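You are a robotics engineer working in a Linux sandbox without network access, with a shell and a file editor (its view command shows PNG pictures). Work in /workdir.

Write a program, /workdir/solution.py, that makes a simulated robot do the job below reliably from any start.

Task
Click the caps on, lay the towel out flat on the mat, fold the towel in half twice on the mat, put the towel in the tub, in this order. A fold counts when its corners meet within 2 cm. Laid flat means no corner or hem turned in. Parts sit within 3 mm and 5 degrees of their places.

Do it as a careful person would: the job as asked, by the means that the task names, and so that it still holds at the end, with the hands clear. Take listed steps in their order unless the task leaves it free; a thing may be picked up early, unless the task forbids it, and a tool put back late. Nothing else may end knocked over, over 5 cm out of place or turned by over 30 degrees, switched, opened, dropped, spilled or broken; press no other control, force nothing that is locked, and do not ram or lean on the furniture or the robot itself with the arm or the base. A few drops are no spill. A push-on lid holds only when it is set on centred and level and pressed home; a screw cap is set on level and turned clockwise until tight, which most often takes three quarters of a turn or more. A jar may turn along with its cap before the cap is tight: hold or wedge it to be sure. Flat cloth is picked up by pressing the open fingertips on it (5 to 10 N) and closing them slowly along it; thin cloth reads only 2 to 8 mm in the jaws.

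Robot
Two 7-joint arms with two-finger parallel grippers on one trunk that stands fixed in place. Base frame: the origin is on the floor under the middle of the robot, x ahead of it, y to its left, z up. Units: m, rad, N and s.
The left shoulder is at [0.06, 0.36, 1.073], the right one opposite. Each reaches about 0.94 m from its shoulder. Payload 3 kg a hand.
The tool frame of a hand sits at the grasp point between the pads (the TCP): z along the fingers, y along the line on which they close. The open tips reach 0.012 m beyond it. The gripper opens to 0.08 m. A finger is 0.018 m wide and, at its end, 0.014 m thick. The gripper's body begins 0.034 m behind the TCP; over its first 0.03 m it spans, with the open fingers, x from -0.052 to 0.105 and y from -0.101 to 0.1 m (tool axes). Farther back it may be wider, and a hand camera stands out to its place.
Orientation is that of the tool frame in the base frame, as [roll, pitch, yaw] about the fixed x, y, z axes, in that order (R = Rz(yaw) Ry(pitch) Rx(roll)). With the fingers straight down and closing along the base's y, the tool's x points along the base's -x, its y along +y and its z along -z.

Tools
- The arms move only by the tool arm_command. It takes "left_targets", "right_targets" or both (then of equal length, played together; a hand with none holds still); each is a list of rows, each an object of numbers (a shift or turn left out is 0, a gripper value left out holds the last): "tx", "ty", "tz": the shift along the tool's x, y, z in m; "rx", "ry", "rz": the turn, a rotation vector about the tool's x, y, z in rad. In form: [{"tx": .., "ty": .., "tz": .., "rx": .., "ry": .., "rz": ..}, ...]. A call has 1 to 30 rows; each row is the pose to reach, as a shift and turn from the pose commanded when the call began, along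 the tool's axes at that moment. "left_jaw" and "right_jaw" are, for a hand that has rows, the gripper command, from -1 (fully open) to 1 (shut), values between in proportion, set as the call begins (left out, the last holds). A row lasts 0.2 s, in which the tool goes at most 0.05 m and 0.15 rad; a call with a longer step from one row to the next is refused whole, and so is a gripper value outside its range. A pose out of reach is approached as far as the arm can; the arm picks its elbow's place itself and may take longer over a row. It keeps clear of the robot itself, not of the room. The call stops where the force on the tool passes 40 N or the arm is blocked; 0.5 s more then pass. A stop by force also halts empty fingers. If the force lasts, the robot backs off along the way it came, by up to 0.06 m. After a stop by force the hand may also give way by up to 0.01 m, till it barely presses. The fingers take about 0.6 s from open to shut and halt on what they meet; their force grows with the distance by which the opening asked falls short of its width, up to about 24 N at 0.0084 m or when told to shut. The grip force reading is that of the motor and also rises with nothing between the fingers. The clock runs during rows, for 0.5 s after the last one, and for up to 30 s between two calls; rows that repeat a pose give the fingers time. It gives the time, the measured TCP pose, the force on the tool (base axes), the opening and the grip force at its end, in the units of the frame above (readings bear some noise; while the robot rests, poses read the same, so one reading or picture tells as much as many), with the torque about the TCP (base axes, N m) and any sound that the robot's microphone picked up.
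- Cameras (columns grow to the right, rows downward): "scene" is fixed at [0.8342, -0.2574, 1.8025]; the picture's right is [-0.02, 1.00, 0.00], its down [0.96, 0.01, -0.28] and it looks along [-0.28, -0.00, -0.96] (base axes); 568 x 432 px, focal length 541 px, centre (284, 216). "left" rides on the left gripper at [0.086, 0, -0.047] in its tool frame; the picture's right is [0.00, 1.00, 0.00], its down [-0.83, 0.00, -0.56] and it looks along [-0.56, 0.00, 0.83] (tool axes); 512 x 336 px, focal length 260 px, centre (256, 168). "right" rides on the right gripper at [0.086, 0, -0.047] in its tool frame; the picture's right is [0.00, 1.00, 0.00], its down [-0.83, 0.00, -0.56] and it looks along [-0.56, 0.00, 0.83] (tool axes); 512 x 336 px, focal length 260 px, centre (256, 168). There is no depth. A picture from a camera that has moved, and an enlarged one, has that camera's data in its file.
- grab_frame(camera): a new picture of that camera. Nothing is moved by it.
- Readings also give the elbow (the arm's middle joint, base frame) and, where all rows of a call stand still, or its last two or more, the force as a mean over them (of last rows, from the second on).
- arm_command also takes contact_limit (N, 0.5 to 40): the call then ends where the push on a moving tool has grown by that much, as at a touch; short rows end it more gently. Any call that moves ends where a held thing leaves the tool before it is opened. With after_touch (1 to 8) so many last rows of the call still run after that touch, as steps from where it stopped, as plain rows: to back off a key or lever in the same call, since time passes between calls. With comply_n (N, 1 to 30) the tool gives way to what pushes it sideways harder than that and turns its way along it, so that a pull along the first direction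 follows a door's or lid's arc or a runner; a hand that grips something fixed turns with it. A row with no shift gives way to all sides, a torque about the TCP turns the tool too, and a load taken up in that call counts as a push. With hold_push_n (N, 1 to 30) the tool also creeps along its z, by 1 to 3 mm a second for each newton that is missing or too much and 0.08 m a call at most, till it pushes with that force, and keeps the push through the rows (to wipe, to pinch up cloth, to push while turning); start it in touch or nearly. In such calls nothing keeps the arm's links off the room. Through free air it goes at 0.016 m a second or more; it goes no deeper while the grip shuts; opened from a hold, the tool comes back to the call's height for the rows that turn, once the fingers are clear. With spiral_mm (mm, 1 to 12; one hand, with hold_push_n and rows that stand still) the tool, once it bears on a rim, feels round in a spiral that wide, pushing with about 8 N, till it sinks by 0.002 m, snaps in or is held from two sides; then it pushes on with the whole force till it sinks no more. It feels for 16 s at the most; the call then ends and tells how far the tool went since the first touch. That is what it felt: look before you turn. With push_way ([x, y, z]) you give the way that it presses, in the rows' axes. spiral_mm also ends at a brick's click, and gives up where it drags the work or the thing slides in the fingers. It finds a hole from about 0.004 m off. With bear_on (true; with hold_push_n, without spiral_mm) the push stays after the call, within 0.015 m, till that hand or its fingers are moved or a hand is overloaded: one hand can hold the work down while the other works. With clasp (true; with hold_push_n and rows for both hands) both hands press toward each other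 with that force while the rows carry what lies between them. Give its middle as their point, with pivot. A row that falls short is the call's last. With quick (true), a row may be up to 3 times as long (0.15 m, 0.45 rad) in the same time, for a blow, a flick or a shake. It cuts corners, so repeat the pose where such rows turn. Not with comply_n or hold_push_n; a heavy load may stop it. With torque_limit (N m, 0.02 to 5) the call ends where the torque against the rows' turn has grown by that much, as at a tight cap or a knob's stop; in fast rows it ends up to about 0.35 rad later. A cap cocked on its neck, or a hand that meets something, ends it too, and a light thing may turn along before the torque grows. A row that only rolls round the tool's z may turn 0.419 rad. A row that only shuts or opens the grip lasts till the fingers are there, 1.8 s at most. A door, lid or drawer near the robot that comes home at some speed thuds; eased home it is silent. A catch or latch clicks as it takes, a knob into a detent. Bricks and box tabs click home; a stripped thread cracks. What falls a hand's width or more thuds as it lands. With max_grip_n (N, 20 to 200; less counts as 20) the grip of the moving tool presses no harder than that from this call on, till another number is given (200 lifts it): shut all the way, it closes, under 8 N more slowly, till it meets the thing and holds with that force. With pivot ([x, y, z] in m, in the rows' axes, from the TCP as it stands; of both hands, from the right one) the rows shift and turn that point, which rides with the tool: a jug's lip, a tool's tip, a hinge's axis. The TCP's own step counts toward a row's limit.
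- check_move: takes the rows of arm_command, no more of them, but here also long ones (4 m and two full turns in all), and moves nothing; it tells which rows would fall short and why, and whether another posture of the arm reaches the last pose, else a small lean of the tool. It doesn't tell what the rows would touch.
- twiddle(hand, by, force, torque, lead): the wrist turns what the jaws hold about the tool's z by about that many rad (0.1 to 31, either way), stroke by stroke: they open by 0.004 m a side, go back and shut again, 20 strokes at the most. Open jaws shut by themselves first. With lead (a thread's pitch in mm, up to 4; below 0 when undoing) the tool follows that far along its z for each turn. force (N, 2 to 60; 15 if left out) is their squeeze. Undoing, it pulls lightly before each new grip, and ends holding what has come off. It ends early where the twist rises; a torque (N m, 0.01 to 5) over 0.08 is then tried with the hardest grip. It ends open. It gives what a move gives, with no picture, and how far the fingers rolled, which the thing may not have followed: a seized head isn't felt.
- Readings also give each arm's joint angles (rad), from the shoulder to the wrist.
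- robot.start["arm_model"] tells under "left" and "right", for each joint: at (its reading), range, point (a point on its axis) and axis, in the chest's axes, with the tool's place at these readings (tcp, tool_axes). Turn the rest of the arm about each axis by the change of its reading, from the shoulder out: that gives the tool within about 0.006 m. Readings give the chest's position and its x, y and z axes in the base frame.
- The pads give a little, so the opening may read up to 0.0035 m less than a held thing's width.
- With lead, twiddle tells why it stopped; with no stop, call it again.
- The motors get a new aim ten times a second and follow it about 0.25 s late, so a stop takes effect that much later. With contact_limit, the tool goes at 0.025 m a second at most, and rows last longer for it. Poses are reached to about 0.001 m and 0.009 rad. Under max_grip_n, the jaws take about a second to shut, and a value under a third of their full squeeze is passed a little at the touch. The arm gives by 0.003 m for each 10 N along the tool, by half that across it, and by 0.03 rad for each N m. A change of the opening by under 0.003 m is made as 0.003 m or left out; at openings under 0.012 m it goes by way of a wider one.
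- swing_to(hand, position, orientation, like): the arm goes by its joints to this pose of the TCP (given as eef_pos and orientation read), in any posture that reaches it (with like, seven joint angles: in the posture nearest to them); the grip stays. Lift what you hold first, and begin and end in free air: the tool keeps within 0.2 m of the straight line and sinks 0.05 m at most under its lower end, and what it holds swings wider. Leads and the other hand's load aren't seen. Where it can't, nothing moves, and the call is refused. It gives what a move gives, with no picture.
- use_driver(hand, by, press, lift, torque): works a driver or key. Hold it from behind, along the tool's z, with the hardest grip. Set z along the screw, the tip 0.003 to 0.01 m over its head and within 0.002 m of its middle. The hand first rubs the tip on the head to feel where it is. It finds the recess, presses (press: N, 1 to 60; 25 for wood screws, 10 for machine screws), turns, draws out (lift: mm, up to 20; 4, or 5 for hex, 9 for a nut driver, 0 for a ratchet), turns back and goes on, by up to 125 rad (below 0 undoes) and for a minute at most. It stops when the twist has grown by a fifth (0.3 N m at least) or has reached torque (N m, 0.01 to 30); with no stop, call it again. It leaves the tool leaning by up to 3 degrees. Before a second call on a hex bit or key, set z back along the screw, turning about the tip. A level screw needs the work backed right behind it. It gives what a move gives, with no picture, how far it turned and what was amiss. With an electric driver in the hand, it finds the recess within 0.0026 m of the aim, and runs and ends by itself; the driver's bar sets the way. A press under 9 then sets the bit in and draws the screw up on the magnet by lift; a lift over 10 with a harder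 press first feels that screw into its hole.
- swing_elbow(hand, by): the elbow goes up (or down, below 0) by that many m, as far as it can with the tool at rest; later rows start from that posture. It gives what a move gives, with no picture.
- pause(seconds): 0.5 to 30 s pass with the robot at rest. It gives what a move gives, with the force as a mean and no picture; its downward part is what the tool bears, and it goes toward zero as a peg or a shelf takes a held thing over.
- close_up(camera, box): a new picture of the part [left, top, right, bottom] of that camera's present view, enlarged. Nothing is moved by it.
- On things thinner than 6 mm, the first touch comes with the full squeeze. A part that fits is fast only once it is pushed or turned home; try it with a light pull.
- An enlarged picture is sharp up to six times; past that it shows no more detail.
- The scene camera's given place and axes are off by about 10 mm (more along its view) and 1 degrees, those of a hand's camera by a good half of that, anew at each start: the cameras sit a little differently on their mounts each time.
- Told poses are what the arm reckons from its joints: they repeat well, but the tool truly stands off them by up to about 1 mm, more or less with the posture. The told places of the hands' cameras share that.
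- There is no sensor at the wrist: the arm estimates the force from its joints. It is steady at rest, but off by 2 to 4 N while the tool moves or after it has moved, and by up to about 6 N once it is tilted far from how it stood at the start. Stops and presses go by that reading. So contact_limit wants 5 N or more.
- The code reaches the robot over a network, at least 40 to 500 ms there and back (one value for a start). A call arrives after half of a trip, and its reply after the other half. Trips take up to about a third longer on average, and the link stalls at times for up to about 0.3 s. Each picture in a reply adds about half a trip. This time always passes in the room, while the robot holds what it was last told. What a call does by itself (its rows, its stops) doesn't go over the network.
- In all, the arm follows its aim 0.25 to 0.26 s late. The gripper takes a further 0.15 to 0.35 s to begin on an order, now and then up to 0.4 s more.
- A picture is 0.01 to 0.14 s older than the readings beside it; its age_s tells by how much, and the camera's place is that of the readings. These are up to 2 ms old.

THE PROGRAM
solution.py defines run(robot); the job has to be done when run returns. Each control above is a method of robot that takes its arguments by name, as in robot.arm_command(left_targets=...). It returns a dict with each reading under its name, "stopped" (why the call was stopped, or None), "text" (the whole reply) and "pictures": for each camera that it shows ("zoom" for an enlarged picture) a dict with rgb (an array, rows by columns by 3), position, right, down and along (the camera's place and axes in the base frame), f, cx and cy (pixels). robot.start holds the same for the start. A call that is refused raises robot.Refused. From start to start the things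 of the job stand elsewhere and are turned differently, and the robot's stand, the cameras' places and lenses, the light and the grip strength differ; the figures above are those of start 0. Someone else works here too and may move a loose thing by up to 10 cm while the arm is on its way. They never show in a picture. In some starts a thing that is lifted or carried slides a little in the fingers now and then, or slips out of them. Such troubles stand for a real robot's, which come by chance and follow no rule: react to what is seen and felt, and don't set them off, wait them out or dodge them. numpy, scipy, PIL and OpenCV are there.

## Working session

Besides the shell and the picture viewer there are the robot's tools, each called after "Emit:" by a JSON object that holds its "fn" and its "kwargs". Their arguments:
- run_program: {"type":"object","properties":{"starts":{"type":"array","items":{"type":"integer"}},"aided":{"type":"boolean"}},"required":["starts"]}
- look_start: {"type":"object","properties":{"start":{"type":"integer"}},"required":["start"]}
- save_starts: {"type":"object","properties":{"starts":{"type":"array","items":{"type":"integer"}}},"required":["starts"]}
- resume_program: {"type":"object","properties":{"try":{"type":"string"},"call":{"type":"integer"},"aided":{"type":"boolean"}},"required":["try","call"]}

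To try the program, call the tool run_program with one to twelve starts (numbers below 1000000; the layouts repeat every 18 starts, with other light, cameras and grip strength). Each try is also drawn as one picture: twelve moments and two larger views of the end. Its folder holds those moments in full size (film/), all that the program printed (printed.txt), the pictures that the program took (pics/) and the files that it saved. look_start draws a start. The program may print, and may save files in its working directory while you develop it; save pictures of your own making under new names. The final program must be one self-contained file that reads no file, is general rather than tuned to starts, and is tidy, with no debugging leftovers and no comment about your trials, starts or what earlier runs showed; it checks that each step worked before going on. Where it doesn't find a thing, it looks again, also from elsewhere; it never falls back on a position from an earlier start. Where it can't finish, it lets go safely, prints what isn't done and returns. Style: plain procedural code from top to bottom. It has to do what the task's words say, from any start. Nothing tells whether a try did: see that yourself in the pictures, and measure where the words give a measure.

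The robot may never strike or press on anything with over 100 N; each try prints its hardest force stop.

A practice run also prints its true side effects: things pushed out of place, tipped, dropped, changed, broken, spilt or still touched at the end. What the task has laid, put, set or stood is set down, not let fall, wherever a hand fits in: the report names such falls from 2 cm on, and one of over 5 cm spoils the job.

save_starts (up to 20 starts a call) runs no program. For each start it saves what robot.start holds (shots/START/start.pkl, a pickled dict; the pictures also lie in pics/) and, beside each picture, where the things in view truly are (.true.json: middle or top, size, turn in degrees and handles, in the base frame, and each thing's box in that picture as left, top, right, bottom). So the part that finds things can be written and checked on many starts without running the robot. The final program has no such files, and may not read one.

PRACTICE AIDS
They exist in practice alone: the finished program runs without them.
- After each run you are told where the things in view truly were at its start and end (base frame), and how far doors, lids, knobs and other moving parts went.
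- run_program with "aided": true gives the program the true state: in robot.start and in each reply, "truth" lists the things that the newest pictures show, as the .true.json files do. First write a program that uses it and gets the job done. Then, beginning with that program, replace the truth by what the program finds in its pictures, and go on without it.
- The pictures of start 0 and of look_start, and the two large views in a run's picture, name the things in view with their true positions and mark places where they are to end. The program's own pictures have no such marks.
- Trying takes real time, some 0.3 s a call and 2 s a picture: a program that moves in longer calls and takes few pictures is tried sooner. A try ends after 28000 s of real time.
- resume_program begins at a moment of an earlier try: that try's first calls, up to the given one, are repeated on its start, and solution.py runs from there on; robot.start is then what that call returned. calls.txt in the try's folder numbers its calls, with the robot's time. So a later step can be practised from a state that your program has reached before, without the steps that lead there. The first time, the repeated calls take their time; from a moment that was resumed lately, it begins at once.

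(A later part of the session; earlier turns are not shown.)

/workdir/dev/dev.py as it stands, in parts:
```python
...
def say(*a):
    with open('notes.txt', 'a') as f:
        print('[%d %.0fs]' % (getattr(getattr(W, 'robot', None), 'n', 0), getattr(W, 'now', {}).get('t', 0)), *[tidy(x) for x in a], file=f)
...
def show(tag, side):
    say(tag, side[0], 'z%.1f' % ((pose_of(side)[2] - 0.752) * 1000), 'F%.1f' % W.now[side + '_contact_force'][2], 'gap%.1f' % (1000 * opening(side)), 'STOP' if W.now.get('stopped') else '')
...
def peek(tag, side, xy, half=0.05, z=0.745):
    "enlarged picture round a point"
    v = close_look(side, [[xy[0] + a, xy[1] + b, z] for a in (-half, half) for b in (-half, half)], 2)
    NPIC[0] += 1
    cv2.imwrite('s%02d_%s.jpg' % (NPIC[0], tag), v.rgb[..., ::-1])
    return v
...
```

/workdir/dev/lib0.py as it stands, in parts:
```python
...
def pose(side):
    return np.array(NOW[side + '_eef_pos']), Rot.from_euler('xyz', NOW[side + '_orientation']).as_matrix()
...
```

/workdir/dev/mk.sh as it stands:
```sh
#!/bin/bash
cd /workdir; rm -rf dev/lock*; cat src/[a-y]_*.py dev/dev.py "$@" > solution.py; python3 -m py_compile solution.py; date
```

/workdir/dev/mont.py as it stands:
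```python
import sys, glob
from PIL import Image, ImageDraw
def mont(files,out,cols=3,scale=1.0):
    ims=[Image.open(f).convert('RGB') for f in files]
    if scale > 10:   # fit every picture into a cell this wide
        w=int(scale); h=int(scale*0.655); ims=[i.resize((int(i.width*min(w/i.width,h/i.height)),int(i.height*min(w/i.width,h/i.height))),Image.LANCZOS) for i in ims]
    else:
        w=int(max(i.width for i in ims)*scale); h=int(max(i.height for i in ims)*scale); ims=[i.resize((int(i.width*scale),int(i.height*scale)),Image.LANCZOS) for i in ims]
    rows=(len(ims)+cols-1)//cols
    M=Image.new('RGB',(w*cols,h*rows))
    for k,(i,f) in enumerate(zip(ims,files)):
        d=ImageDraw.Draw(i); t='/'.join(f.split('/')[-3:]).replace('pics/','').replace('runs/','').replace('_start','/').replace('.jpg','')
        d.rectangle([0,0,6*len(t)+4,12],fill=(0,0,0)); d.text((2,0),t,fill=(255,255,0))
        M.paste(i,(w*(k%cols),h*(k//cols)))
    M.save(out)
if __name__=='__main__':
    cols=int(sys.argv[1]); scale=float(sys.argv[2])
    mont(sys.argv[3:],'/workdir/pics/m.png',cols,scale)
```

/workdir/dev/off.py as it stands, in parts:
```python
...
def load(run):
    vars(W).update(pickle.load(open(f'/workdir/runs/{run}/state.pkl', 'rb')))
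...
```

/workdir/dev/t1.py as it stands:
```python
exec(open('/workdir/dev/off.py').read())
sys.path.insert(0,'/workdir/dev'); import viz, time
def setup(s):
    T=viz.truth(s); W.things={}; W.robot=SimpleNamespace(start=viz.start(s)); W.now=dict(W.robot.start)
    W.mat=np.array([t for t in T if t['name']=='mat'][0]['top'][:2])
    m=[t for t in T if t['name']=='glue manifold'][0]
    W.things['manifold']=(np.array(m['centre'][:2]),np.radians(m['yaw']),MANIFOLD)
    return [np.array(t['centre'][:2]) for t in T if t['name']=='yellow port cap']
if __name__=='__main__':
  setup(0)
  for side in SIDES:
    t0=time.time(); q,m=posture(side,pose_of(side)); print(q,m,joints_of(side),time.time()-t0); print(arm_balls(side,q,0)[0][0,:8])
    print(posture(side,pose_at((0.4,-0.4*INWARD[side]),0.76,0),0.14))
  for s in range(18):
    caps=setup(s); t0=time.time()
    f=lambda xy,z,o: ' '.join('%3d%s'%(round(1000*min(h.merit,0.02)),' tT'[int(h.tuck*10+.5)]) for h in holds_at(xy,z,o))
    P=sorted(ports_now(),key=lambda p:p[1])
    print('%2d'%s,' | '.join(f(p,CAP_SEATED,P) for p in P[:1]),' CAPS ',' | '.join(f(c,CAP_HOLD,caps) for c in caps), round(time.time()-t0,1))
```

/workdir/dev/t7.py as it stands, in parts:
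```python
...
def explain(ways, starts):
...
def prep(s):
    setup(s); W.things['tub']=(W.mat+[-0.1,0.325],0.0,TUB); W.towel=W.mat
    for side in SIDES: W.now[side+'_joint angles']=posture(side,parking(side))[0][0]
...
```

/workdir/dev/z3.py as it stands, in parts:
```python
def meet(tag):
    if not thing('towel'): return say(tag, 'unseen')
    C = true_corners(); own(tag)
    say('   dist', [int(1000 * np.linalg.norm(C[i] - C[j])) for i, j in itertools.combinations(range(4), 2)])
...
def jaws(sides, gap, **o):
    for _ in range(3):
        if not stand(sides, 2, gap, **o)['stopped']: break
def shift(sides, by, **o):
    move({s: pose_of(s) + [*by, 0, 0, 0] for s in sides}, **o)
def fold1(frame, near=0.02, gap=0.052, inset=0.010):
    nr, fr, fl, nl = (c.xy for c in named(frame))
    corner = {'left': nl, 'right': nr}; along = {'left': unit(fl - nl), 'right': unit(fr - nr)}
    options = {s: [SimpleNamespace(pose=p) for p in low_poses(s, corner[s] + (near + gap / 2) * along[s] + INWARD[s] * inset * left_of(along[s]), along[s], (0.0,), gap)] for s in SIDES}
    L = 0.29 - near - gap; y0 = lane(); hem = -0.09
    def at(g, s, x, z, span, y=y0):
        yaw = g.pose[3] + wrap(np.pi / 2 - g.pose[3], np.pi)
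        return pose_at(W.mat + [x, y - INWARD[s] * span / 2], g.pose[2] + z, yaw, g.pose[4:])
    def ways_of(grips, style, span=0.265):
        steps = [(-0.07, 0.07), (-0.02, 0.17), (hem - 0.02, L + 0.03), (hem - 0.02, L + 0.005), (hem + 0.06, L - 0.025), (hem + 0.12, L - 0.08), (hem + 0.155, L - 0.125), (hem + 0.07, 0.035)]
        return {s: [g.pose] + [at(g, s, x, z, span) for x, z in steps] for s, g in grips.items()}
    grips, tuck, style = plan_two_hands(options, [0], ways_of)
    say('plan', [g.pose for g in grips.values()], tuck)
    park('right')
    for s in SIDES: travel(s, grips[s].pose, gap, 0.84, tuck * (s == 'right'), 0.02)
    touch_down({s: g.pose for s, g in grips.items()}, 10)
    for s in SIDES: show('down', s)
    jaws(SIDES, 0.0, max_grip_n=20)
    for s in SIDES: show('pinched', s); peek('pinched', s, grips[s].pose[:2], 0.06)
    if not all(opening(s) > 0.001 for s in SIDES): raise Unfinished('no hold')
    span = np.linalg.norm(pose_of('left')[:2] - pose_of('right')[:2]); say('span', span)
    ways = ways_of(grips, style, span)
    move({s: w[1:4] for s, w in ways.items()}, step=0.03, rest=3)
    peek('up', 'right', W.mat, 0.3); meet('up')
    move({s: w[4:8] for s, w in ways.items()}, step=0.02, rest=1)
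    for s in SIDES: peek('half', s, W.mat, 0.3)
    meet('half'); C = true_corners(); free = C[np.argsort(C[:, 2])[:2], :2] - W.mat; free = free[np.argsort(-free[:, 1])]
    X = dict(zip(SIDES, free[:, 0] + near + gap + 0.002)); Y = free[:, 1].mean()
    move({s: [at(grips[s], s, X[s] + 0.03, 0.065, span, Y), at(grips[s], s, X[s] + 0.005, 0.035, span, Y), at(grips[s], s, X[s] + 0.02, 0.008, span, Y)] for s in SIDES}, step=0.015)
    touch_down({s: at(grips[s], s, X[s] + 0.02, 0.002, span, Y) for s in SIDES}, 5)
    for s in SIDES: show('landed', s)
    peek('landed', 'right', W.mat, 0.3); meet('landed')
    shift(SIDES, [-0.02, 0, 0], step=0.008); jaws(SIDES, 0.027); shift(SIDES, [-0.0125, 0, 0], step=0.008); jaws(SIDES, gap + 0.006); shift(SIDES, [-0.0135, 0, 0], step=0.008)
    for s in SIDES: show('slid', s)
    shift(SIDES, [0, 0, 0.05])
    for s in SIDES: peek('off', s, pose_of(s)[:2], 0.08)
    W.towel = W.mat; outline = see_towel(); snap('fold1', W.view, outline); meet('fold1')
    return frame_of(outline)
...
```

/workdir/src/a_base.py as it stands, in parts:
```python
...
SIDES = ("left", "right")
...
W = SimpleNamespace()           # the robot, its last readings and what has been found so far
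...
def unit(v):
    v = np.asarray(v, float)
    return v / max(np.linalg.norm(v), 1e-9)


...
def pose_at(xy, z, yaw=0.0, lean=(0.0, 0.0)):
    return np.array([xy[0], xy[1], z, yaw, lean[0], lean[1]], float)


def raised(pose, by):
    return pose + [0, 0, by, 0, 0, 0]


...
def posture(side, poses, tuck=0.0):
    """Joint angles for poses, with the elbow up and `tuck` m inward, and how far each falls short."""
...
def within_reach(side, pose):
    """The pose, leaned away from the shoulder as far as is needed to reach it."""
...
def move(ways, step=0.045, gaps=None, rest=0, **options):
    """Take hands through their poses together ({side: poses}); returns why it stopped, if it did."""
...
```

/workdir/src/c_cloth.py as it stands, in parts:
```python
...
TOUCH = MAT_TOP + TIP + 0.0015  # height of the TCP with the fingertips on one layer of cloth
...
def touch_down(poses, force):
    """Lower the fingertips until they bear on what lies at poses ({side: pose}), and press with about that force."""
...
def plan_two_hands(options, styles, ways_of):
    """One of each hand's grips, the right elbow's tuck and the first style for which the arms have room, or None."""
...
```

View /workdir/pics/m.png

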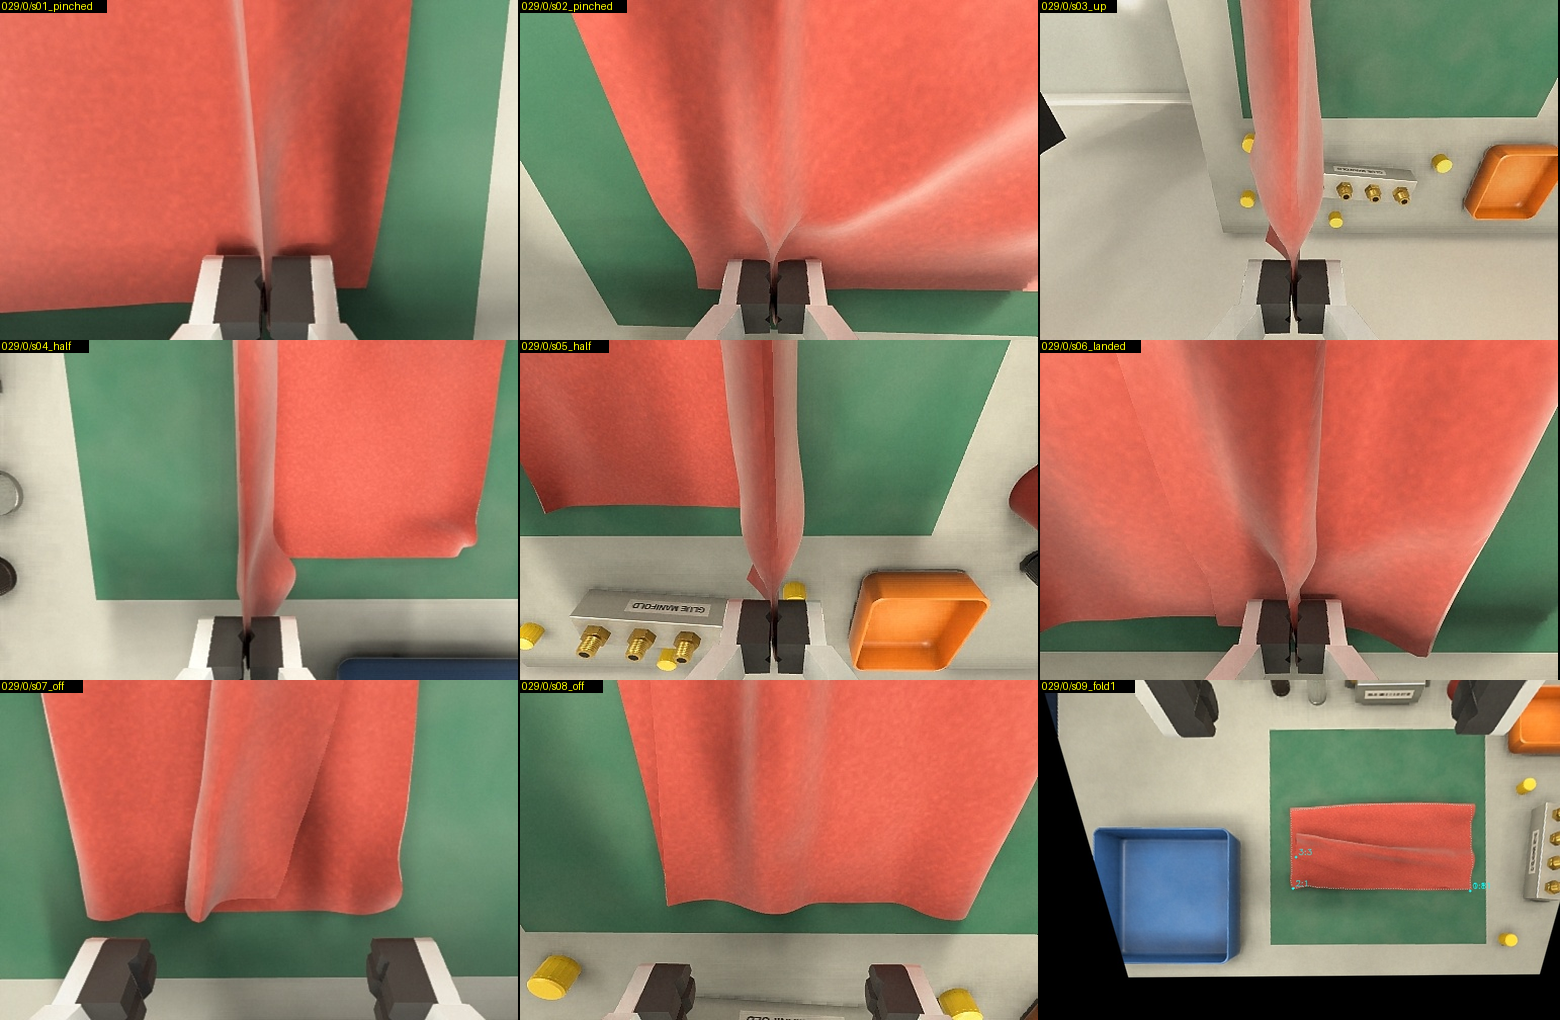

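```bash
cd /workdir; cat dev/lg.py; python3 - <<'E'
import json,numpy as np
L=[json.loads(l) for l in open('runs/029_start0/log.jsonl')]
for e in L[12:38]:
    r=e['r'];kw=e['kw']
    if e['call']!='arm_command': continue
    s=''
    for side in ('left','right'):
        t=kw.get(side+'_targets')
        s+=' | %s z%.1f F%s g%.1f cmd%s'%(side[0],(r[side+'_eef_pos'][2]-.752)*1e3,np.round(r[side+'_contact_force'],1),r[side+'_finger_gap']*1e3,(len(t),np.round([t[-1].get(k,0)*1e3 for k in('tx','ty','tz')],1).tolist()) if t else '')
    print(e['n'],'%.1f'%r['t'],s,(r['stopped'] or '')[:30])
E
```

```text
import json,sys,numpy as np
run=sys.argv[1]; a,b=map(int,sys.argv[2:4])
L=[json.loads(l) for l in open(f'/workdir/runs/{run}/log.jsonl')]
for l in L[a:b+1]:
    kw=l['kw']; r=l['r']
    sides=[s for s in('left','right') if s+'_targets' in kw or kw.get('hand')==s]
    o={k:v for k,v in kw.items() if 'targets' not in k and k not in('position','orientation','like')}
    print(l['n'],l['call'],'t%.1f'%r.get('t',0),str(o)[:110], (r.get('stopped') or '')[:int(sys.argv[4]) if len(sys.argv)>4 else 30])
    for s in sides: print('    ',s[0],np.round(r[s+'_eef_pos'],4),'F',np.round(r[s+'_contact_force'],1),'g',r[s+'_finger_gap'],r.get(s+'_finger_force'), np.round(r[s+'_orientation'],2))
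12 195.3  | l z25.4 F[0.3 0.4 0.4] g52.4 cmd(2, [-24.6, -0.2, 58.4]) | r z267.9 F[ 1.4 -0.5  1.5] g79.9 cmd 
14 199.7  | l z25.3 F[ 0.8 -1.5 -0.9] g52.4 cmd | r z23.3 F[0.7 0.5 2.6] g56.1 cmd(2, [-0.2, -0.1, 65.3]) 
15 202.1  | l z5.5 F[ 1.3 -0.9 -0.4] g52.4 cmd(10, [-10.9, -0.1, 26.7]) | r z22.6 F[1.5 0.4 1.9] g52.0 cmd stopped in row 8 (left hand): 
16 204.5  | l z5.6 F[ 0.8 -0.6 -1. ] g51.3 cmd | r z3.6 F[-0.9 -0.5  1.8] g52.0 cmd(10, [0.0, 0.5, 28.1]) stopped in row 9 (right hand):
17 205.4  | l z5.1 F[-0.5 -0.8  4.6] g51.3 cmd(1, [-1.2, -0.0, 2.8]) | r z3.3 F[ 0.3 -1.3  2.2] g52.0 cmd(1, [-0.0, 0.0, 3.0]) 
18 208.1  | l z5.2 F[-0.4 -1.7  2.7] g2.4 cmd(2, [0.0, 0.0, 0.0]) | r z2.8 F[-1.5 -1.2  9.5] g2.4 cmd(2, [0.0, 0.0, 0.0]) 
21 212.2  | l z250.5 F[ 0.7 -0.2 -0.5] g2.4 cmd(14, [98.0, -11.1, -227.1]) | r z247.2 F[ 0.1  1.1 -0.8] g2.4 cmd(14, [-1.4, -1.5, -247.7]) 
23 216.0  | l z96.2 F[ 0.9 -3.  -1.8] g2.4 cmd(14, [-59.5, -175.8, 139.1]) | r z95.6 F[1.3 2.  0.2] g2.4 cmd(14, [-0.3, 175.0, 151.6]) 
26 219.0  | l z13.9 F[ 1.4 -2.  -0.7] g2.4 cmd(9, [-25.7, 47.2, 80.5]) | r z14.4 F[1.4 1.5 4. ] g2.4 cmd(9, [-6.6, -56.3, 85.1]) 
27 220.7  | l z8.2 F[1.3 1.1 1. ] g2.4 cmd(6, [-6.0, 0.3, 14.2]) | r z15.0 F[1.2 1.6 0.4] g2.4 cmd stopped in row 5 (left hand): 
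28 222.6  | l z8.8 F[1.3 0.  1. ] g2.4 cmd | r z6.0 F[0.6 0.2 2.1] g2.4 cmd(7, [-0.4, -2.0, 18.5]) stopped in row 6 (right hand):
29 223.5  | l z7.9 F[ 1.1 -0.6  1.8] g2.4 cmd(1, [-0.6, -0.0, 1.4]) | r z5.5 F[ 0.  -0.7  5.1] g2.4 cmd(1, [0.0, -0.0, 1.5]) 
31 225.1  | l z7.8 F[ 1.  -2.3  1.9] g2.4 cmd(3, [0.0, 20.0, 0.2]) | r z5.6 F[4.8 0.8 4.5] g2.4 cmd(3, [0.1, -20.0, -0.1]) 
32 227.4  | l z6.9 F[ 1.1 -0.3  1.1] g27.2 cmd(2, [0.0, 0.0, 0.0]) | r z6.2 F[ 1.3 -1.4  1.1] g26.5 cmd(2, [0.0, 0.0, 0.0]) 
33 229.4  | l z7.0 F[ 0.1 -0.6 -0.4] g27.2 cmd(2, [0.0, 12.5, 0.1]) | r z4.3 F[ 3.9 -0.9  3.4] g26.5 cmd(2, [0.0, -12.5, 0.0]) 
34 235.3  | l z6.7 F[-0.9 -0.5  0.8] g58.1 cmd(2, [0.0, 0.0, 0.0]) | r z4.2 F[ 3.  -1.1  4.1] g58.1 cmd(2, [0.0, 0.0, 0.0]) 
35 237.2  | l z6.7 F[-0.3 -1.3 -0.1] g58.5 cmd(2, [0.0, 13.5, 0.1]) | r z4.7 F[-0.8 -0.7  1.3] g57.5 cmd(2, [0.0, -13.5, 0.0]) 
36 238.3  | l z55.0 F[ 1.3 -0.3 -2.1] g58.5 cmd(2, [19.6, 0.2, -46.0]) | r z54.0 F[ 1.  -0.2 -1.5] g57.5 cmd(2, [-0.0, 0.1, -50.0]) 
```

```bash
cd /workdir; python3 - <<'E'
s=open('dev/z3.py').read()
s=s.replace("""    touch_down({s: g.pose for s, g in grips.items()}, 10)
""","""    move({s: raised(g.pose, 0.005) for s, g in grips.items()}, step=0.01)
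    move({s: raised(g.pose, -0.0025) for s, g in grips.items()}, step=0.004)
""")
s=s.replace("""    touch_down({s: at(grips[s], s, X[s] + 0.02, 0.002, span, Y) for s in SIDES}, 5)
""","""    move({s: at(grips[s], s, X[s] + 0.02, -0.0012, span, Y) for s in SIDES}, step=0.004)
""")
s=s.replace("hem = -0.09","hem = -0.06")
s=s.replace("""    for s in SIDES: show('pinched', s); peek('pinched', s, grips[s].pose[:2], 0.06)""","""    for s in SIDES: show('pinched', s)""")
s=s.replace("peek('up', 'right', W.mat, 0.3); meet('up')","pass")
open('dev/z4.py','w').write(s)
E
dev/mk.sh dev/z4.py
```

```text
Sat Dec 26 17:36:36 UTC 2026
```

Emit:
{"fn": "resume_program", "kwargs": {"try": "022_start0", "call": 106, "aided": true}}

```text
start 0: the program ran to its end; ended at 246 s after 45 calls; force stops 1, the hardest at 40 N; side effects: none; picture: runs/030_start0/film.png
truly, at the start (base frame, m): glue manifold middle [0.608, -0.524, 0.763], turned 174.0 degrees; yellow port cap middle [0.719, -0.497, 0.749], turned -79.0 degrees; yellow port cap middle [0.585, -0.6, 0.749], turned -129.0 degrees; yellow port cap middle [0.468, -0.465, 0.749], turned 120.0 degrees; yellow port cap middle [0.453, -0.558, 0.749], turned -37.0 degrees; towel middle [0.77, 0.027, 0.756], its own corners [[0.745, 0.028, 0.741], [0.714, -0.04, 0.756], [0.729, 0.003, 0.777], [0.832, 0.138, 0.741]], 28% lying open; mat top [0.64, -0.255, 0.741], turned -90.0 degrees; tub middle [0.54, 0.07, 0.765], turned -90.0 degrees; burnt screen middle [0.89, -0.095, 0.765], turned -90.0 degrees; new screen middle [0.875, -0.155, 0.765], turned -90.0 degrees; screen retainer middle [0.92, -0.035, 0.745], turned -90.0 degrees
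truly, at the end (base frame, m): glue manifold middle [0.608, -0.524, 0.763], turned 174.0 degrees; yellow port cap middle [0.719, -0.497, 0.749], turned -79.0 degrees; yellow port cap middle [0.585, -0.6, 0.749], turned -129.0 degrees; yellow port cap middle [0.468, -0.465, 0.749], turned 120.0 degrees; yellow port cap middle [0.453, -0.558, 0.749], turned -37.0 degrees; towel middle [0.638, -0.252, 0.745], its own corners [[0.568, -0.396, 0.751], [0.568, -0.402, 0.748], [0.56, -0.109, 0.742], [0.598, -0.109, 0.744]], 51% lying open; mat top [0.64, -0.255, 0.741], turned -90.0 degrees; tub top [0.54, 0.073, 0.744], turned -91.0 degrees; test record slip middle [0.475, 0.34, 0.881], its own corners [[0.425, 0.374, 0.88], [0.425, 0.306, 0.881], [0.525, 0.306, 0.88], [0.525, 0.374, 0.88]], 100% lying open; rubber stamp middle [0.59, 0.355, 0.918], turned -90.0 degrees; test record slip middle [0.479, 0.412, 0.881], its own corners [[0.429, 0.446, 0.88], [0.429, 0.378, 0.88], [0.529, 0.378, 0.88], [0.529, 0.446, 0.88]], 100% lying open; test record slip middle [0.475, 0.484, 0.881], its own corners [[0.425, 0.518, 0.88], [0.425, 0.45, 0.88], [0.525, 0.45, 0.88], [0.525, 0.518, 0.88]], 100% lying open; ink pad middle [0.585, 0.455, 0.886], turned -88.0 degrees; tub middle [0.54, 0.073, 0.765], turned -91.0 degrees; bronze bush middle [0.69, 0.435, 0.912], slid to 0.0 (shut 0.0, open 0.01); stem guide block middle [0.69, 0.435, 0.895], turned -96.0 degrees
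truly, parts that move: bronze bush slides from 0 (shut) to 10 (open) mm: 0 at the start, 0 to 0 on the way, 0 at the end
```

```bash
cd /workdir; cat > dev/fl.py <<'E'
import json,sys,numpy as np
run=sys.argv[1]; a,b=map(int,sys.argv[2:4])
L=[json.loads(l) for l in open(f'/workdir/runs/{run}/log.jsonl')]
for e in L[a:b+1]:
    r=e['r'];kw=e['kw']
    if e['call']!='arm_command': continue
    s=''
    for side in ('left','right'):
        t=kw.get(side+'_targets')
        if t: s+=' | %s z%.1f F%s g%.1f %s'%(side[0],(r[side+'_eef_pos'][2]-.752)*1e3,np.round(r[side+'_contact_force']).astype(int),r[side+'_finger_gap']*1e3,(len(t),np.round([t[-1].get(k,0)*1e3 for k in('tx','ty','tz')]).astype(int).tolist()))
    print(e['n'],'%.1f'%r['t'],s,(r['stopped'] or '')[:50])
E
cat runs/030_start0/notes.txt; python3 dev/fl.py 030_start0 14 34; python3 dev/mont.py 3 520 runs/030_start0/s0[3-9]*.jpg
```

```text
[9 188s] true flat (-151,-146,8) (125,-140,2) (122,133,16) (-165,142,2) open 0.96
[9 188s]    dist (276,390,288,273,404,287)
[9 188s] plan ([ 0.519 -0.114  0.756  1.549 -0.009 -0.4  ],[ 0.532 -0.387  0.754 -1.529  0.    -0.   ]) 0
[16 202s] down l z5.4 F5.4 gap52.4 
[16 202s] down r z3.7 F1.0 gap52.0 
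[17 202s] ODD row 1 (right hand): the force on the tool passed its limit at 40 
[18 204s] pinched l z5.7 F0.5 gap7.1 
[18 204s] pinched r z3.3 F4.3 gap7.1 
[18 204s] span 0.2739
[22 211s] true half (82,-148,68) (-67,-148,14) (-80,143,2) (68,133,86) open 0.62
[22 211s]    dist (158,339,281,291,319,170)
[24 216s] landed l z7.1 F7.5 gap2.0 
[24 216s] landed r z4.9 F13.9 gap2.4 
[25 216s] true landed (-3,-152,4) (-67,-148,14) (-79,143,2) (-13,135,4) open 0.52
[25 216s]    dist (64,304,287,291,288,66)
[30 228s] slid l z6.8 F5.6 gap58.8 
[30 228s] slid r z3.8 F10.3 gap58.1 
[42 243s] true fold1 (-72,-142,11) (-72,-148,8) (-80,145,2) (-42,145,4) open 0.51
[42 243s]    dist (6,287,288,293,294,38)
14 199.8  | r z22.7 F[2 0 2] g52.0 (2, [-1, 0, 65]) 
15 200.9  | l z9.4 F[ 1 -1 -1] g52.4 (2, [-5, 0, 14]) | r z7.6 F[1 0 0] g52.0 (2, [1, 0, 15]) 
16 202.0  | l z5.4 F[-1  0  5] g52.4 (2, [-3, -1, 7]) | r z3.7 F[2 0 1] g52.0 (2, [0, 0, 8]) 
17 202.7  | l z5.7 F[ 1 -1  1] g44.5 (2, [0, 0, 0]) | r z3.3 F[ 0 -1  2] g44.2 (2, [0, 0, 0]) stopped in row 1 (right hand): the force on the to
18 203.8  | l z5.7 F[ 1 -1  0] g7.1 (2, [0, 0, 0]) | r z3.3 F[-1 -1  4] g7.1 (2, [0, 0, 0]) 
19 207.2  | l z251.5 F[ 2 -1 -1] g2.0 (13, [98, -41, -227]) | r z249.3 F[ 0 -1  1] g2.4 (13, [-6, 28, -247]) 
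20 210.9  | l z97.4 F[ 1 -2 -2] g2.0 (14, [-60, -176, 140]) | r z96.0 F[ 1  1 -1] g2.4 (14, [0, 174, 154]) 
23 214.1  | l z15.3 F[ 0 -3  3] g2.0 (10, [-31, 80, 80]) | r z14.1 F[ 2 -2  7] g2.4 (10, [-3, -67, 85]) 
24 215.6  | l z7.1 F[ 1 -5  8] g2.0 (4, [-6, 1, 11]) | r z4.9 F[ 0  0 14] g2.4 (4, [0, -2, 13]) 
26 217.2  | l z7.0 F[ 5 -4  6] g2.0 (3, [0, 20, 0]) | r z4.9 F[ 8  3 12] g2.4 (3, [0, -20, 0]) 
27 219.7  | l z8.3 F[ 2 -1 -1] g26.9 (2, [0, 0, 0]) | r z6.0 F[ 1 -1  0] g26.5 (2, [0, 0, 0]) 
28 220.7  | l z6.9 F[5 2 8] g27.5 (2, [0, 12, 0]) | r z3.8 F[6 1 8] g26.5 (2, [0, -12, 0]) 
29 227.3  | l z7.2 F[-1 -2  0] g57.8 (2, [0, 0, 0]) | r z4.3 F[ 1 -2  1] g58.1 (2, [0, 0, 0]) 
30 228.4  | l z6.8 F[4 0 6] g58.8 (2, [0, 13, 0]) | r z3.8 F[ 6  0 10] g58.1 (2, [0, -13, 0]) 
31 230.0  | l z51.8 F[ 1  0 -1] g58.1 (2, [19, 0, -46]) | r z48.5 F[0 0 0] g55.4 (2, [0, 0, -50]) 
34 231.9  | l z147.3 F[ 0 -1 -1] g58.1 (3, [37, 1, -89]) 
```

View /workdir/pics/m.png

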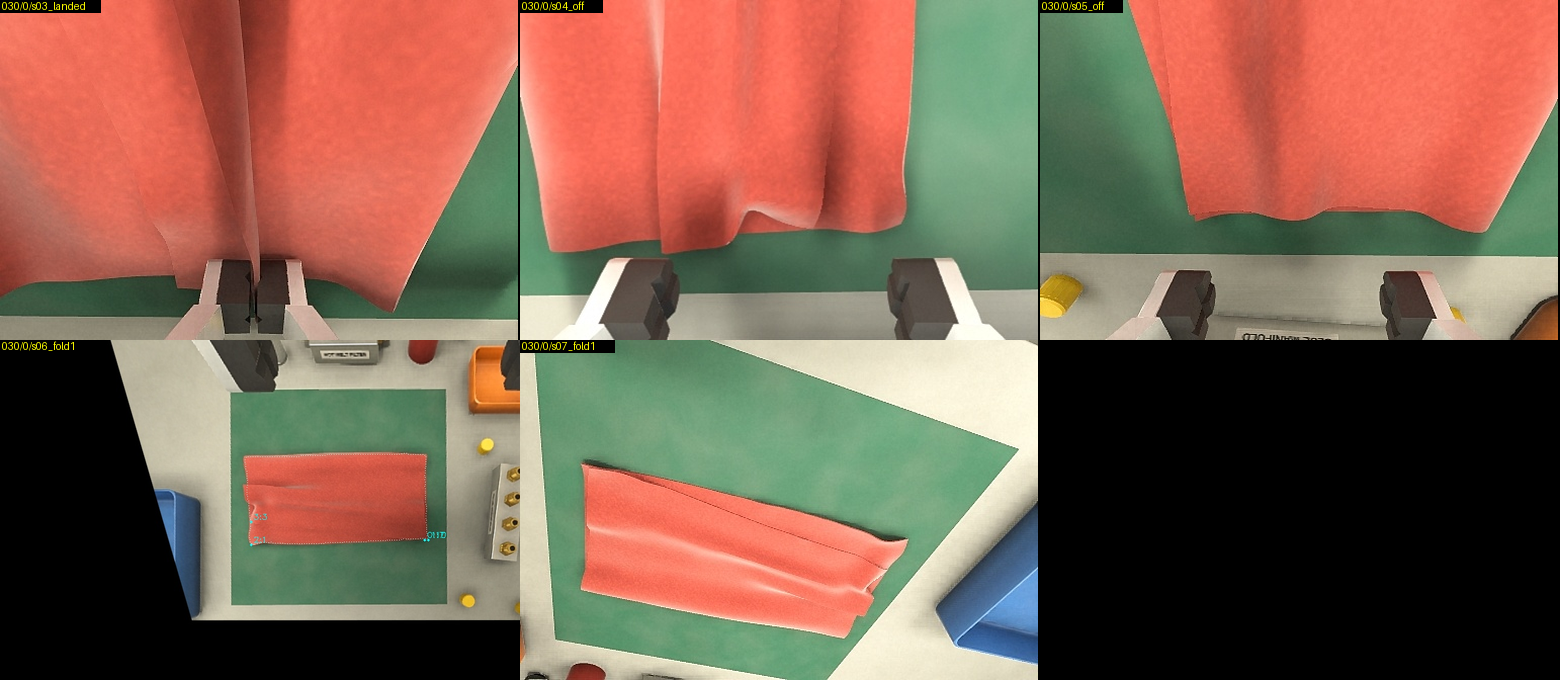

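```bash
cd /workdir; python3 - <<'E'
import pickle
print(pickle.load(open('runs/030_start0/state.pkl','rb'))['mat'])
s=open('dev/z4.py').read()
s=s.replace("inset=0.010","inset=0.020")
s=s.replace("-0.0025) for s, g","-0.0015) for s, g")
s=s.replace("""    shift(SIDES, [-0.02, 0, 0], step=0.008); jaws(SIDES, 0.027); shift(SIDES, [-0.0125, 0, 0], step=0.008); jaws(SIDES, gap + 0.006); shift(SIDES, [-0.0135, 0, 0], step=0.008)
""","""    shift(SIDES, [-0.02, 0, 0], step=0.008)
    for g in (0.02, 0.038, 0.056):
        shift(SIDES, [-0.009, 0, 0], step=0.002, gaps={s: g for s in SIDES}, max_grip_n=200); meet('open')
""")
open('dev/z4.py','w').write(s)
E
dev/mk.sh dev/z4.py
```

```text
[ 0.63987402 -0.25374676]
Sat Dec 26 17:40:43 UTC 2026
```

Emit:
{"fn": "resume_program", "kwargs": {"try": "022_start0", "call": 106, "aided": true}}

```text
start 0: the program ran to its end; ended at 191 s after 12 calls; force stops 0; side effects: none; picture: runs/031_start0/film.png
truly, at the start (base frame, m): glue manifold middle [0.608, -0.524, 0.763], turned 174.0 degrees; yellow port cap middle [0.719, -0.497, 0.749], turned -79.0 degrees; yellow port cap middle [0.585, -0.6, 0.749], turned -129.0 degrees; yellow port cap middle [0.468, -0.465, 0.749], turned 120.0 degrees; yellow port cap middle [0.453, -0.558, 0.749], turned -37.0 degrees; towel middle [0.77, 0.027, 0.756], its own corners [[0.745, 0.028, 0.741], [0.714, -0.04, 0.756], [0.729, 0.003, 0.777], [0.832, 0.138, 0.741]], 28% lying open; mat top [0.64, -0.255, 0.741], turned -90.0 degrees; tub middle [0.54, 0.07, 0.765], turned -90.0 degrees; burnt screen middle [0.89, -0.095, 0.765], turned -90.0 degrees; new screen middle [0.875, -0.155, 0.765], turned -90.0 degrees; screen retainer middle [0.92, -0.035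, 0.745], turned -90.0 degrees
truly, at the end (base frame, m): glue manifold middle [0.608, -0.524, 0.763], turned 174.0 degrees; yellow port cap middle [0.719, -0.497, 0.749], turned -79.0 degrees; yellow port cap middle [0.585, -0.6, 0.749], turned -129.0 degrees; yellow port cap middle [0.468, -0.465, 0.749], turned 120.0 degrees; yellow port cap middle [0.453, -0.558, 0.749], turned -37.0 degrees; towel middle [0.625, -0.252, 0.743], its own corners [[0.489, -0.4, 0.748], [0.765, -0.394, 0.742], [0.762, -0.121, 0.756], [0.475, -0.112, 0.742]], 96% lying open; mat top [0.64, -0.255, 0.741], turned -90.0 degrees; tub top [0.54, 0.073, 0.744], turned -91.0 degrees; test record slip middle [0.475, 0.34, 0.881], its own corners [[0.425, 0.374, 0.88], [0.425, 0.306, 0.881], [0.525, 0.306, 0.88], [0.525, 0.374, 0.88]], 100% lying open; rubber stamp middle [0.59, 0.355, 0.918], turned -90.0 degrees; test record slip middle [0.479, 0.412, 0.881], its own corners [[0.429, 0.446, 0.88], [0.429, 0.378, 0.88], [0.529, 0.378, 0.88], [0.529, 0.446, 0.88]], 100% lying open; test record slip middle [0.475, 0.484, 0.881], its own corners [[0.425, 0.518, 0.88], [0.425, 0.45, 0.88], [0.525, 0.45, 0.88], [0.525, 0.518, 0.88]], 100% lying open; ink pad middle [0.585, 0.455, 0.886], turned -88.0 degrees; tub middle [0.54, 0.073, 0.765], turned -91.0 degrees; bronze bush middle [0.69, 0.435, 0.912], slid to 0.0 (shut 0.0, open 0.01); stem guide block middle [0.69, 0.435, 0.895], turned -96.0 degrees
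truly, parts that move: bronze bush slides from 0 (shut) to 10 (open) mm: 0 at the start, 0 to 0 on the way, 0 at the end
```

```bash
cd /workdir; cat runs/031_start0/notes.txt; python3 dev/fl.py 031_start0 14 30; python3 dev/mont.py 3 520 runs/031_start0/s0[1-9]*.jpg
```

```text
[12 191s] true flat (-151,-146,8) (125,-140,2) (122,133,16) (-165,142,2) open 0.96
[12 191s]    dist (276,390,288,273,404,287)
[12 191s] CRASH Traceback (most recent call last):
  File "solution.py", line 1226, in guarded
    try: job()
         ~~~^^
  File "solution.py", line 1361, in job
    frame = fold1(frame); keep()
  File "solution.py", line 1328, in fold1
    grips, tuck, style = plan_two_hands(options, [0], ways_of)
    ^^^^^^^^^^^^^^^^^^
TypeError: cannot unpack non-iterable NoneType object
Traceback (most recent call last):
  File "/workdir/dev/mont.py", line 18, in <module>
    mont(sys.argv[3:],'/workdir/pics/m.png',cols,scale)
    ~~~~^^^^^^^^^^^^^^^^^^^^^^^^^^^^^^^^^^^^^^^^^^^^^^^
  File "/workdir/dev/mont.py", line 4, in mont
    ims=[Image.open(f).convert('RGB') for f in files]
         ~~~~~~~~~~^^^
FileNotFoundError: [Errno 2] No such file or directory: 'runs/031_start0/s0[1-9]*.jpg'
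```

View /workdir/pics/m.png

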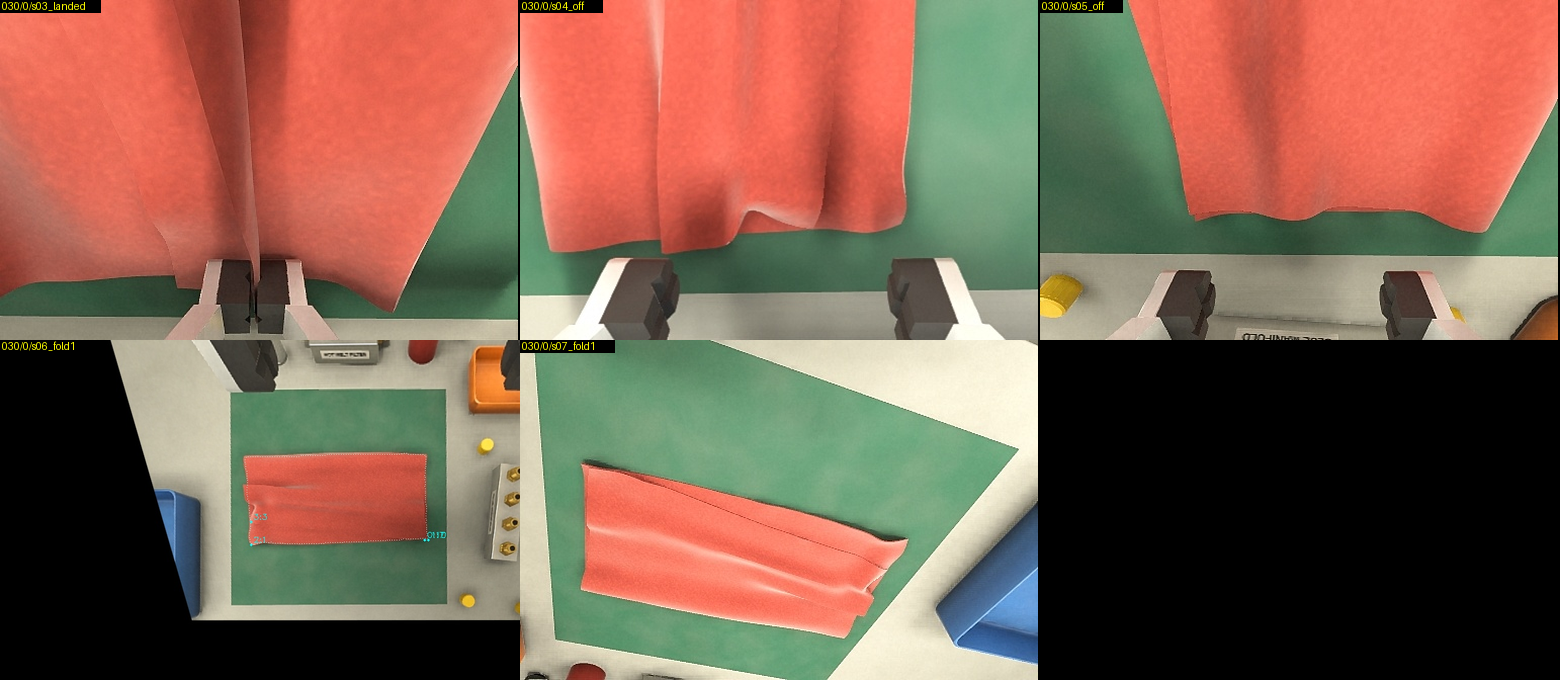

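```bash
cd /workdir; python3 - <<'E'
s=open('dev/z4.py').read()
s=s.replace("""    L = 0.29 - near""","""    p = options['left'][0].pose; options['left'] = [SimpleNamespace(pose=pose_at(p[:2], TOUCH + 0.005 * l, p[3], l * unit(p[4:]))) for l in (0.4, 0.5, 0.6)]
    L = 0.29 - near""")
open('dev/z4.py','w').write(s)
E
dev/mk.sh dev/z4.py
```

```text
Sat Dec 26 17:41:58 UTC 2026
```

Emit:
{"fn": "resume_program", "kwargs": {"try": "022_start0", "call": 106, "aided": true}}

```text
start 0: the program ran to its end; ended at 185 s after 6 calls; force stops 0; side effects: none; picture: runs/032_start0/film.png
truly, at the start (base frame, m): glue manifold middle [0.608, -0.524, 0.763], turned 174.0 degrees; yellow port cap middle [0.719, -0.497, 0.749], turned -79.0 degrees; yellow port cap middle [0.585, -0.6, 0.749], turned -129.0 degrees; yellow port cap middle [0.468, -0.465, 0.749], turned 120.0 degrees; yellow port cap middle [0.453, -0.558, 0.749], turned -37.0 degrees; towel middle [0.77, 0.027, 0.756], its own corners [[0.745, 0.028, 0.741], [0.714, -0.04, 0.756], [0.729, 0.003, 0.777], [0.832, 0.138, 0.741]], 28% lying open; mat top [0.64, -0.255, 0.741], turned -90.0 degrees; tub middle [0.54, 0.07, 0.765], turned -90.0 degrees; burnt screen middle [0.89, -0.095, 0.765], turned -90.0 degrees; new screen middle [0.875, -0.155, 0.765], turned -90.0 degrees; screen retainer middle [0.92, -0.035, 0.745], turned -90.0 degrees
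truly, at the end (base frame, m): glue manifold middle [0.608, -0.524, 0.763], turned 174.0 degrees; yellow port cap middle [0.719, -0.497, 0.749], turned -79.0 degrees; yellow port cap middle [0.585, -0.6, 0.749], turned -129.0 degrees; yellow port cap middle [0.468, -0.465, 0.749], turned 120.0 degrees; yellow port cap middle [0.453, -0.558, 0.749], turned -37.0 degrees; towel middle [0.625, -0.252, 0.743], its own corners [[0.489, -0.4, 0.748], [0.765, -0.394, 0.742], [0.762, -0.121, 0.756], [0.475, -0.112, 0.742]], 96% lying open; mat top [0.64, -0.255, 0.741], turned -90.0 degrees; tub top [0.54, 0.073, 0.744], turned -91.0 degrees; test record slip middle [0.475, 0.34, 0.881], its own corners [[0.425, 0.374, 0.88], [0.425, 0.306, 0.881], [0.525, 0.306, 0.88], [0.525, 0.374, 0.88]], 100% lying open; rubber stamp middle [0.59, 0.355, 0.918], turned -90.0 degrees; test record slip middle [0.479, 0.412, 0.881], its own corners [[0.429, 0.446, 0.88], [0.429, 0.378, 0.88], [0.529, 0.378, 0.88], [0.529, 0.446, 0.88]], 100% lying open; test record slip middle [0.475, 0.484, 0.881], its own corners [[0.425, 0.518, 0.88], [0.425, 0.45, 0.88], [0.525, 0.45, 0.88], [0.525, 0.518, 0.88]], 100% lying open; ink pad middle [0.585, 0.455, 0.886], turned -88.0 degrees; tub middle [0.54, 0.073, 0.765], turned -91.0 degrees; bronze bush middle [0.69, 0.435, 0.912], slid to 0.0 (shut 0.0, open 0.01); stem guide block middle [0.69, 0.435, 0.895], turned -96.0 degrees
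truly, parts that move: bronze bush slides from 0 (shut) to 10 (open) mm: 0 at the start, 0 to 0 on the way, 0 at the end
```

```bash
cd /workdir; cat runs/032_start0/notes.txt; python3 dev/fl.py 032_start0 14 30; python3 dev/mont.py 3 520 runs/032_start0/s0[1-9]*.jpg
```

```text
[6 184s] true flat (-151,-146,8) (125,-140,2) (122,133,16) (-165,142,2) open 0.96
[6 184s]    dist (276,390,288,273,404,287)
[6 184s] CRASH Traceback (most recent call last):
  File "solution.py", line 1226, in guarded
    try: job()
         ~~~^^
  File "solution.py", line 1362, in job
    frame = fold1(frame); keep()
  File "solution.py", line 1329, in fold1
    grips, tuck, style = plan_two_hands(options, [0], ways_of)
    ^^^^^^^^^^^^^^^^^^
TypeError: cannot unpack non-iterable NoneType object
Traceback (most recent call last):
  File "/workdir/dev/mont.py", line 18, in <module>
    mont(sys.argv[3:],'/workdir/pics/m.png',cols,scale)
    ~~~~^^^^^^^^^^^^^^^^^^^^^^^^^^^^^^^^^^^^^^^^^^^^^^^
  File "/workdir/dev/mont.py", line 4, in mont
    ims=[Image.open(f).convert('RGB') for f in files]
         ~~~~~~~~~~^^^
FileNotFoundError: [Errno 2] No such file or directory: 'runs/032_start0/s0[1-9]*.jpg'
```

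```bash
cd /workdir; cat dev/t7.py dev/t8.py dev/off.py
```

```text
exec(open('/workdir/dev/t1.py').read().split("if __name__")[0])
NAMES=['wall','counter','cthings','press','leaflet','bell','fbase','stem','news','burnt','ret','tray']
def worst(side, joints, gap):
    centres, radii = arm_balls(side, joints, gap)
    out=[]
    for b,n in zip(BENCH,NAMES):
        g=np.array([box_gap(centres[:,k:k+1]-[*W.mat,0], radii[k:k+1], b[None]) for k in range(len(radii))])
        k,r=np.unravel_index(g.argmin(),g.shape); out.append((round(g.min(),3),n,int(k),int(r)))
    g=((centres[...,2]-radii)[:,:-6]-TABLE+0.004).T; k,r=np.unravel_index(g.argmin(),g.shape); out.append((round(g.min(),3),'table',int(k),int(r)))
    for n,(middle,yaw,boxes) in W.things.items():
        turn = Rotation.from_rotvec([0, 0, yaw]).as_matrix()
        c=(centres - [*middle, 0]) @ turn
        g=np.array([box_gap(c[:,k:k+1], radii[k:k+1], boxes) for k in range(len(radii))])
        k,r=np.unravel_index(g.argmin(),g.shape); out.append((round(g.min(),3),n,int(k),int(r)))
    return [(float(a),b,c,d) for a,b,c,d in sorted(out)[:3] if a<0.01]
def explain(ways, starts):
    paths={}
    for side, way in ways.items():
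        path = [starts[side][None]]; misses=[]
        for start, end in zip(way, way[1:]):
            leg, miss = followed(side, path[-1][-1], start, end); misses.append(round(miss,3))
            path.append(leg[np.linspace(0, len(leg) - 1, 7, dtype=int)[1:]])
        paths[side] = np.vstack(path)
        print('   ',side, misses if max(misses)>0.002 else '', worst(side, paths[side], 0.03))
    if len(paths)==2:
        r=room_between(paths); print('    between',r.min().round(3),r.argmin())
def prep(s):
    setup(s); W.things['tub']=(W.mat+[-0.1,0.325],0.0,TUB); W.towel=W.mat
    for side in SIDES: W.now[side+'_joint angles']=posture(side,parking(side))[0][0]
C=lambda x,y,a: SimpleNamespace(xy=W.mat+[x,y],inward=toward(a),square=1)
if __name__=='__main__':
  for s in (1,4,0):
    prep(s)
    for name,a,b,hem in (('kite',C(0.12,0.39,-1.8),C(0.15,0.09,2.3),False),('near',C(-0.14,0.15,-0.78),C(-0.14,-0.135,0.78),True),('far',C(0.14,0.15,-2.36),C(0.14,-0.135,2.36),True)):
        print(s,name)
        for side,c in zip(SIDES,(a,b)):
            for half in (0.5,-0.5):
                xy=c.xy+0.016*c.inward
                yaw=in_yaw_range(side,xy,heading(c.inward)+half*np.pi)
                p=pose_at(xy,TOUCH,yaw); q,m=posture(side,p)
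                print('  ',side,round(yaw,2),m.round(3),q[0].round(2),worst(side,q,0.045))
exec(open('/workdir/dev/t7.py').read().split("if __name__=='__main__':\n  for s")[0])
for s in (0,4,1,10,17):
    prep(s); l=lane(); print(s, round(l,3))
    for name,d,ins,gap in (('radial',np.array([0,1.]),0.018,0.048),('cross',np.array([1.,0]),0.008,0.06)):
        P={k: low_poses(k, W.mat+[-0.01,l-INWARD[k]*(0.145-ins)], d,(0.0,),gap) for k in SIDES}
        print('  ',name,{k:[(float(round(p[3],2)),float(np.hypot(*p[4:]).round(1))) for p in v] for k,v in P.items()})
        for a,b in itertools.product(*P.values()):
            print('      ',[float(room_between({'left':posture('left',a)[0][0],'right':posture('right',b,t)[0][0]})[0].round(3)) for t in (0,0.12)],end='')
        print()
# offline harness: load the sources into one namespace
import glob, json, pickle, sys
import numpy as np
from PIL import Image
src = ''.join(open(f).read() for f in sorted(glob.glob('/workdir/src/[a-y]_*.py')))
exec(compile(src, 'src', 'exec'), globals())
np.set_printoptions(precision=4, suppress=True, linewidth=200)
def pic(path):
    d = json.load(open(path[:-4] + '.json'))
    d = {k: (np.array(v) if isinstance(v, list) else v) for k, v in d.items()}
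    d['rgb'] = np.array(Image.open(path).convert('RGB'))
    return d
def load(run):
    vars(W).update(pickle.load(open(f'/workdir/runs/{run}/state.pkl', 'rb')))
def logs(run):
    return [json.loads(l) for l in open(f'/workdir/runs/{run}/log.jsonl')]
def say(*a): print(*a)
```

```bash
cd /workdir; python3 - <<'E'
s=open('dev/z4.py').read()
s=s.replace("return {s: [g.pose] + [at(g, s, x, z, span) for x, z in steps]","return {s: [g.pose] + [within_reach(s, at(g, s, x, z, span)) for x, z in steps]")
s=s.replace("span=0.265","span=0.25")
open('dev/z4.py','w').write(s)
E
cat > dev/t9.py <<'E'
exec(open('/workdir/dev/t7.py').read().split("if __name__=='__main__':\n  for s")[0])
src=open('/workdir/dev/z4.py').read()
src=src[src.index('def fold1'):src.index("    say('plan'")].replace("grips, tuck, style = plan_two_hands(options, [0], ways_of)","return options, ways_of")
exec(src)
prep(0)
options,ways_of=fold1(W.mat+np.array([(-.16,-.143),(.127,-.14),(.127,.14),(-.16,.148)]))
print(plan_two_hands(options,[0],ways_of))
for a in options['left']:
  for b in options['right']:
    g={'left':a,'right':b}; print(a.pose,b.pose)
    explain(ways_of(g,0),{s:posture(s,g[s].pose)[0][0] for s in SIDES})
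E
python3 dev/t9.py
```

```text
None
[ 0.5254 -0.1291  0.7565 -1.5987  0.0111  0.3998] [ 0.5258 -0.3775  0.7545 -1.5603  0.     -0.    ]
    left  []
    right  []
    between -0.018 19
[ 0.5254 -0.1291  0.7565 -1.5987  0.0111  0.3998] [ 0.5258 -0.3775  0.7545  1.5812 -0.      0.    ]
    left  []
    right  []
    between -0.018 19
[ 0.5254 -0.1291  0.757  -1.5987  0.0139  0.4998] [ 0.5258 -0.3775  0.7545 -1.5603  0.     -0.    ]
    left  []
    right  []
    between -0.036 11
[ 0.5254 -0.1291  0.757  -1.5987  0.0139  0.4998] [ 0.5258 -0.3775  0.7545  1.5812 -0.      0.    ]
    left  []
    right  []
    between -0.036 11
[ 0.5254 -0.1291  0.7575 -1.5987  0.0167  0.5998] [ 0.5258 -0.3775  0.7545 -1.5603  0.     -0.    ]
    left  []
    right  []
    between -0.052 29
[ 0.5254 -0.1291  0.7575 -1.5987  0.0167  0.5998] [ 0.5258 -0.3775  0.7545  1.5812 -0.      0.    ]
    left  []
    right  []
    between -0.052 29
```

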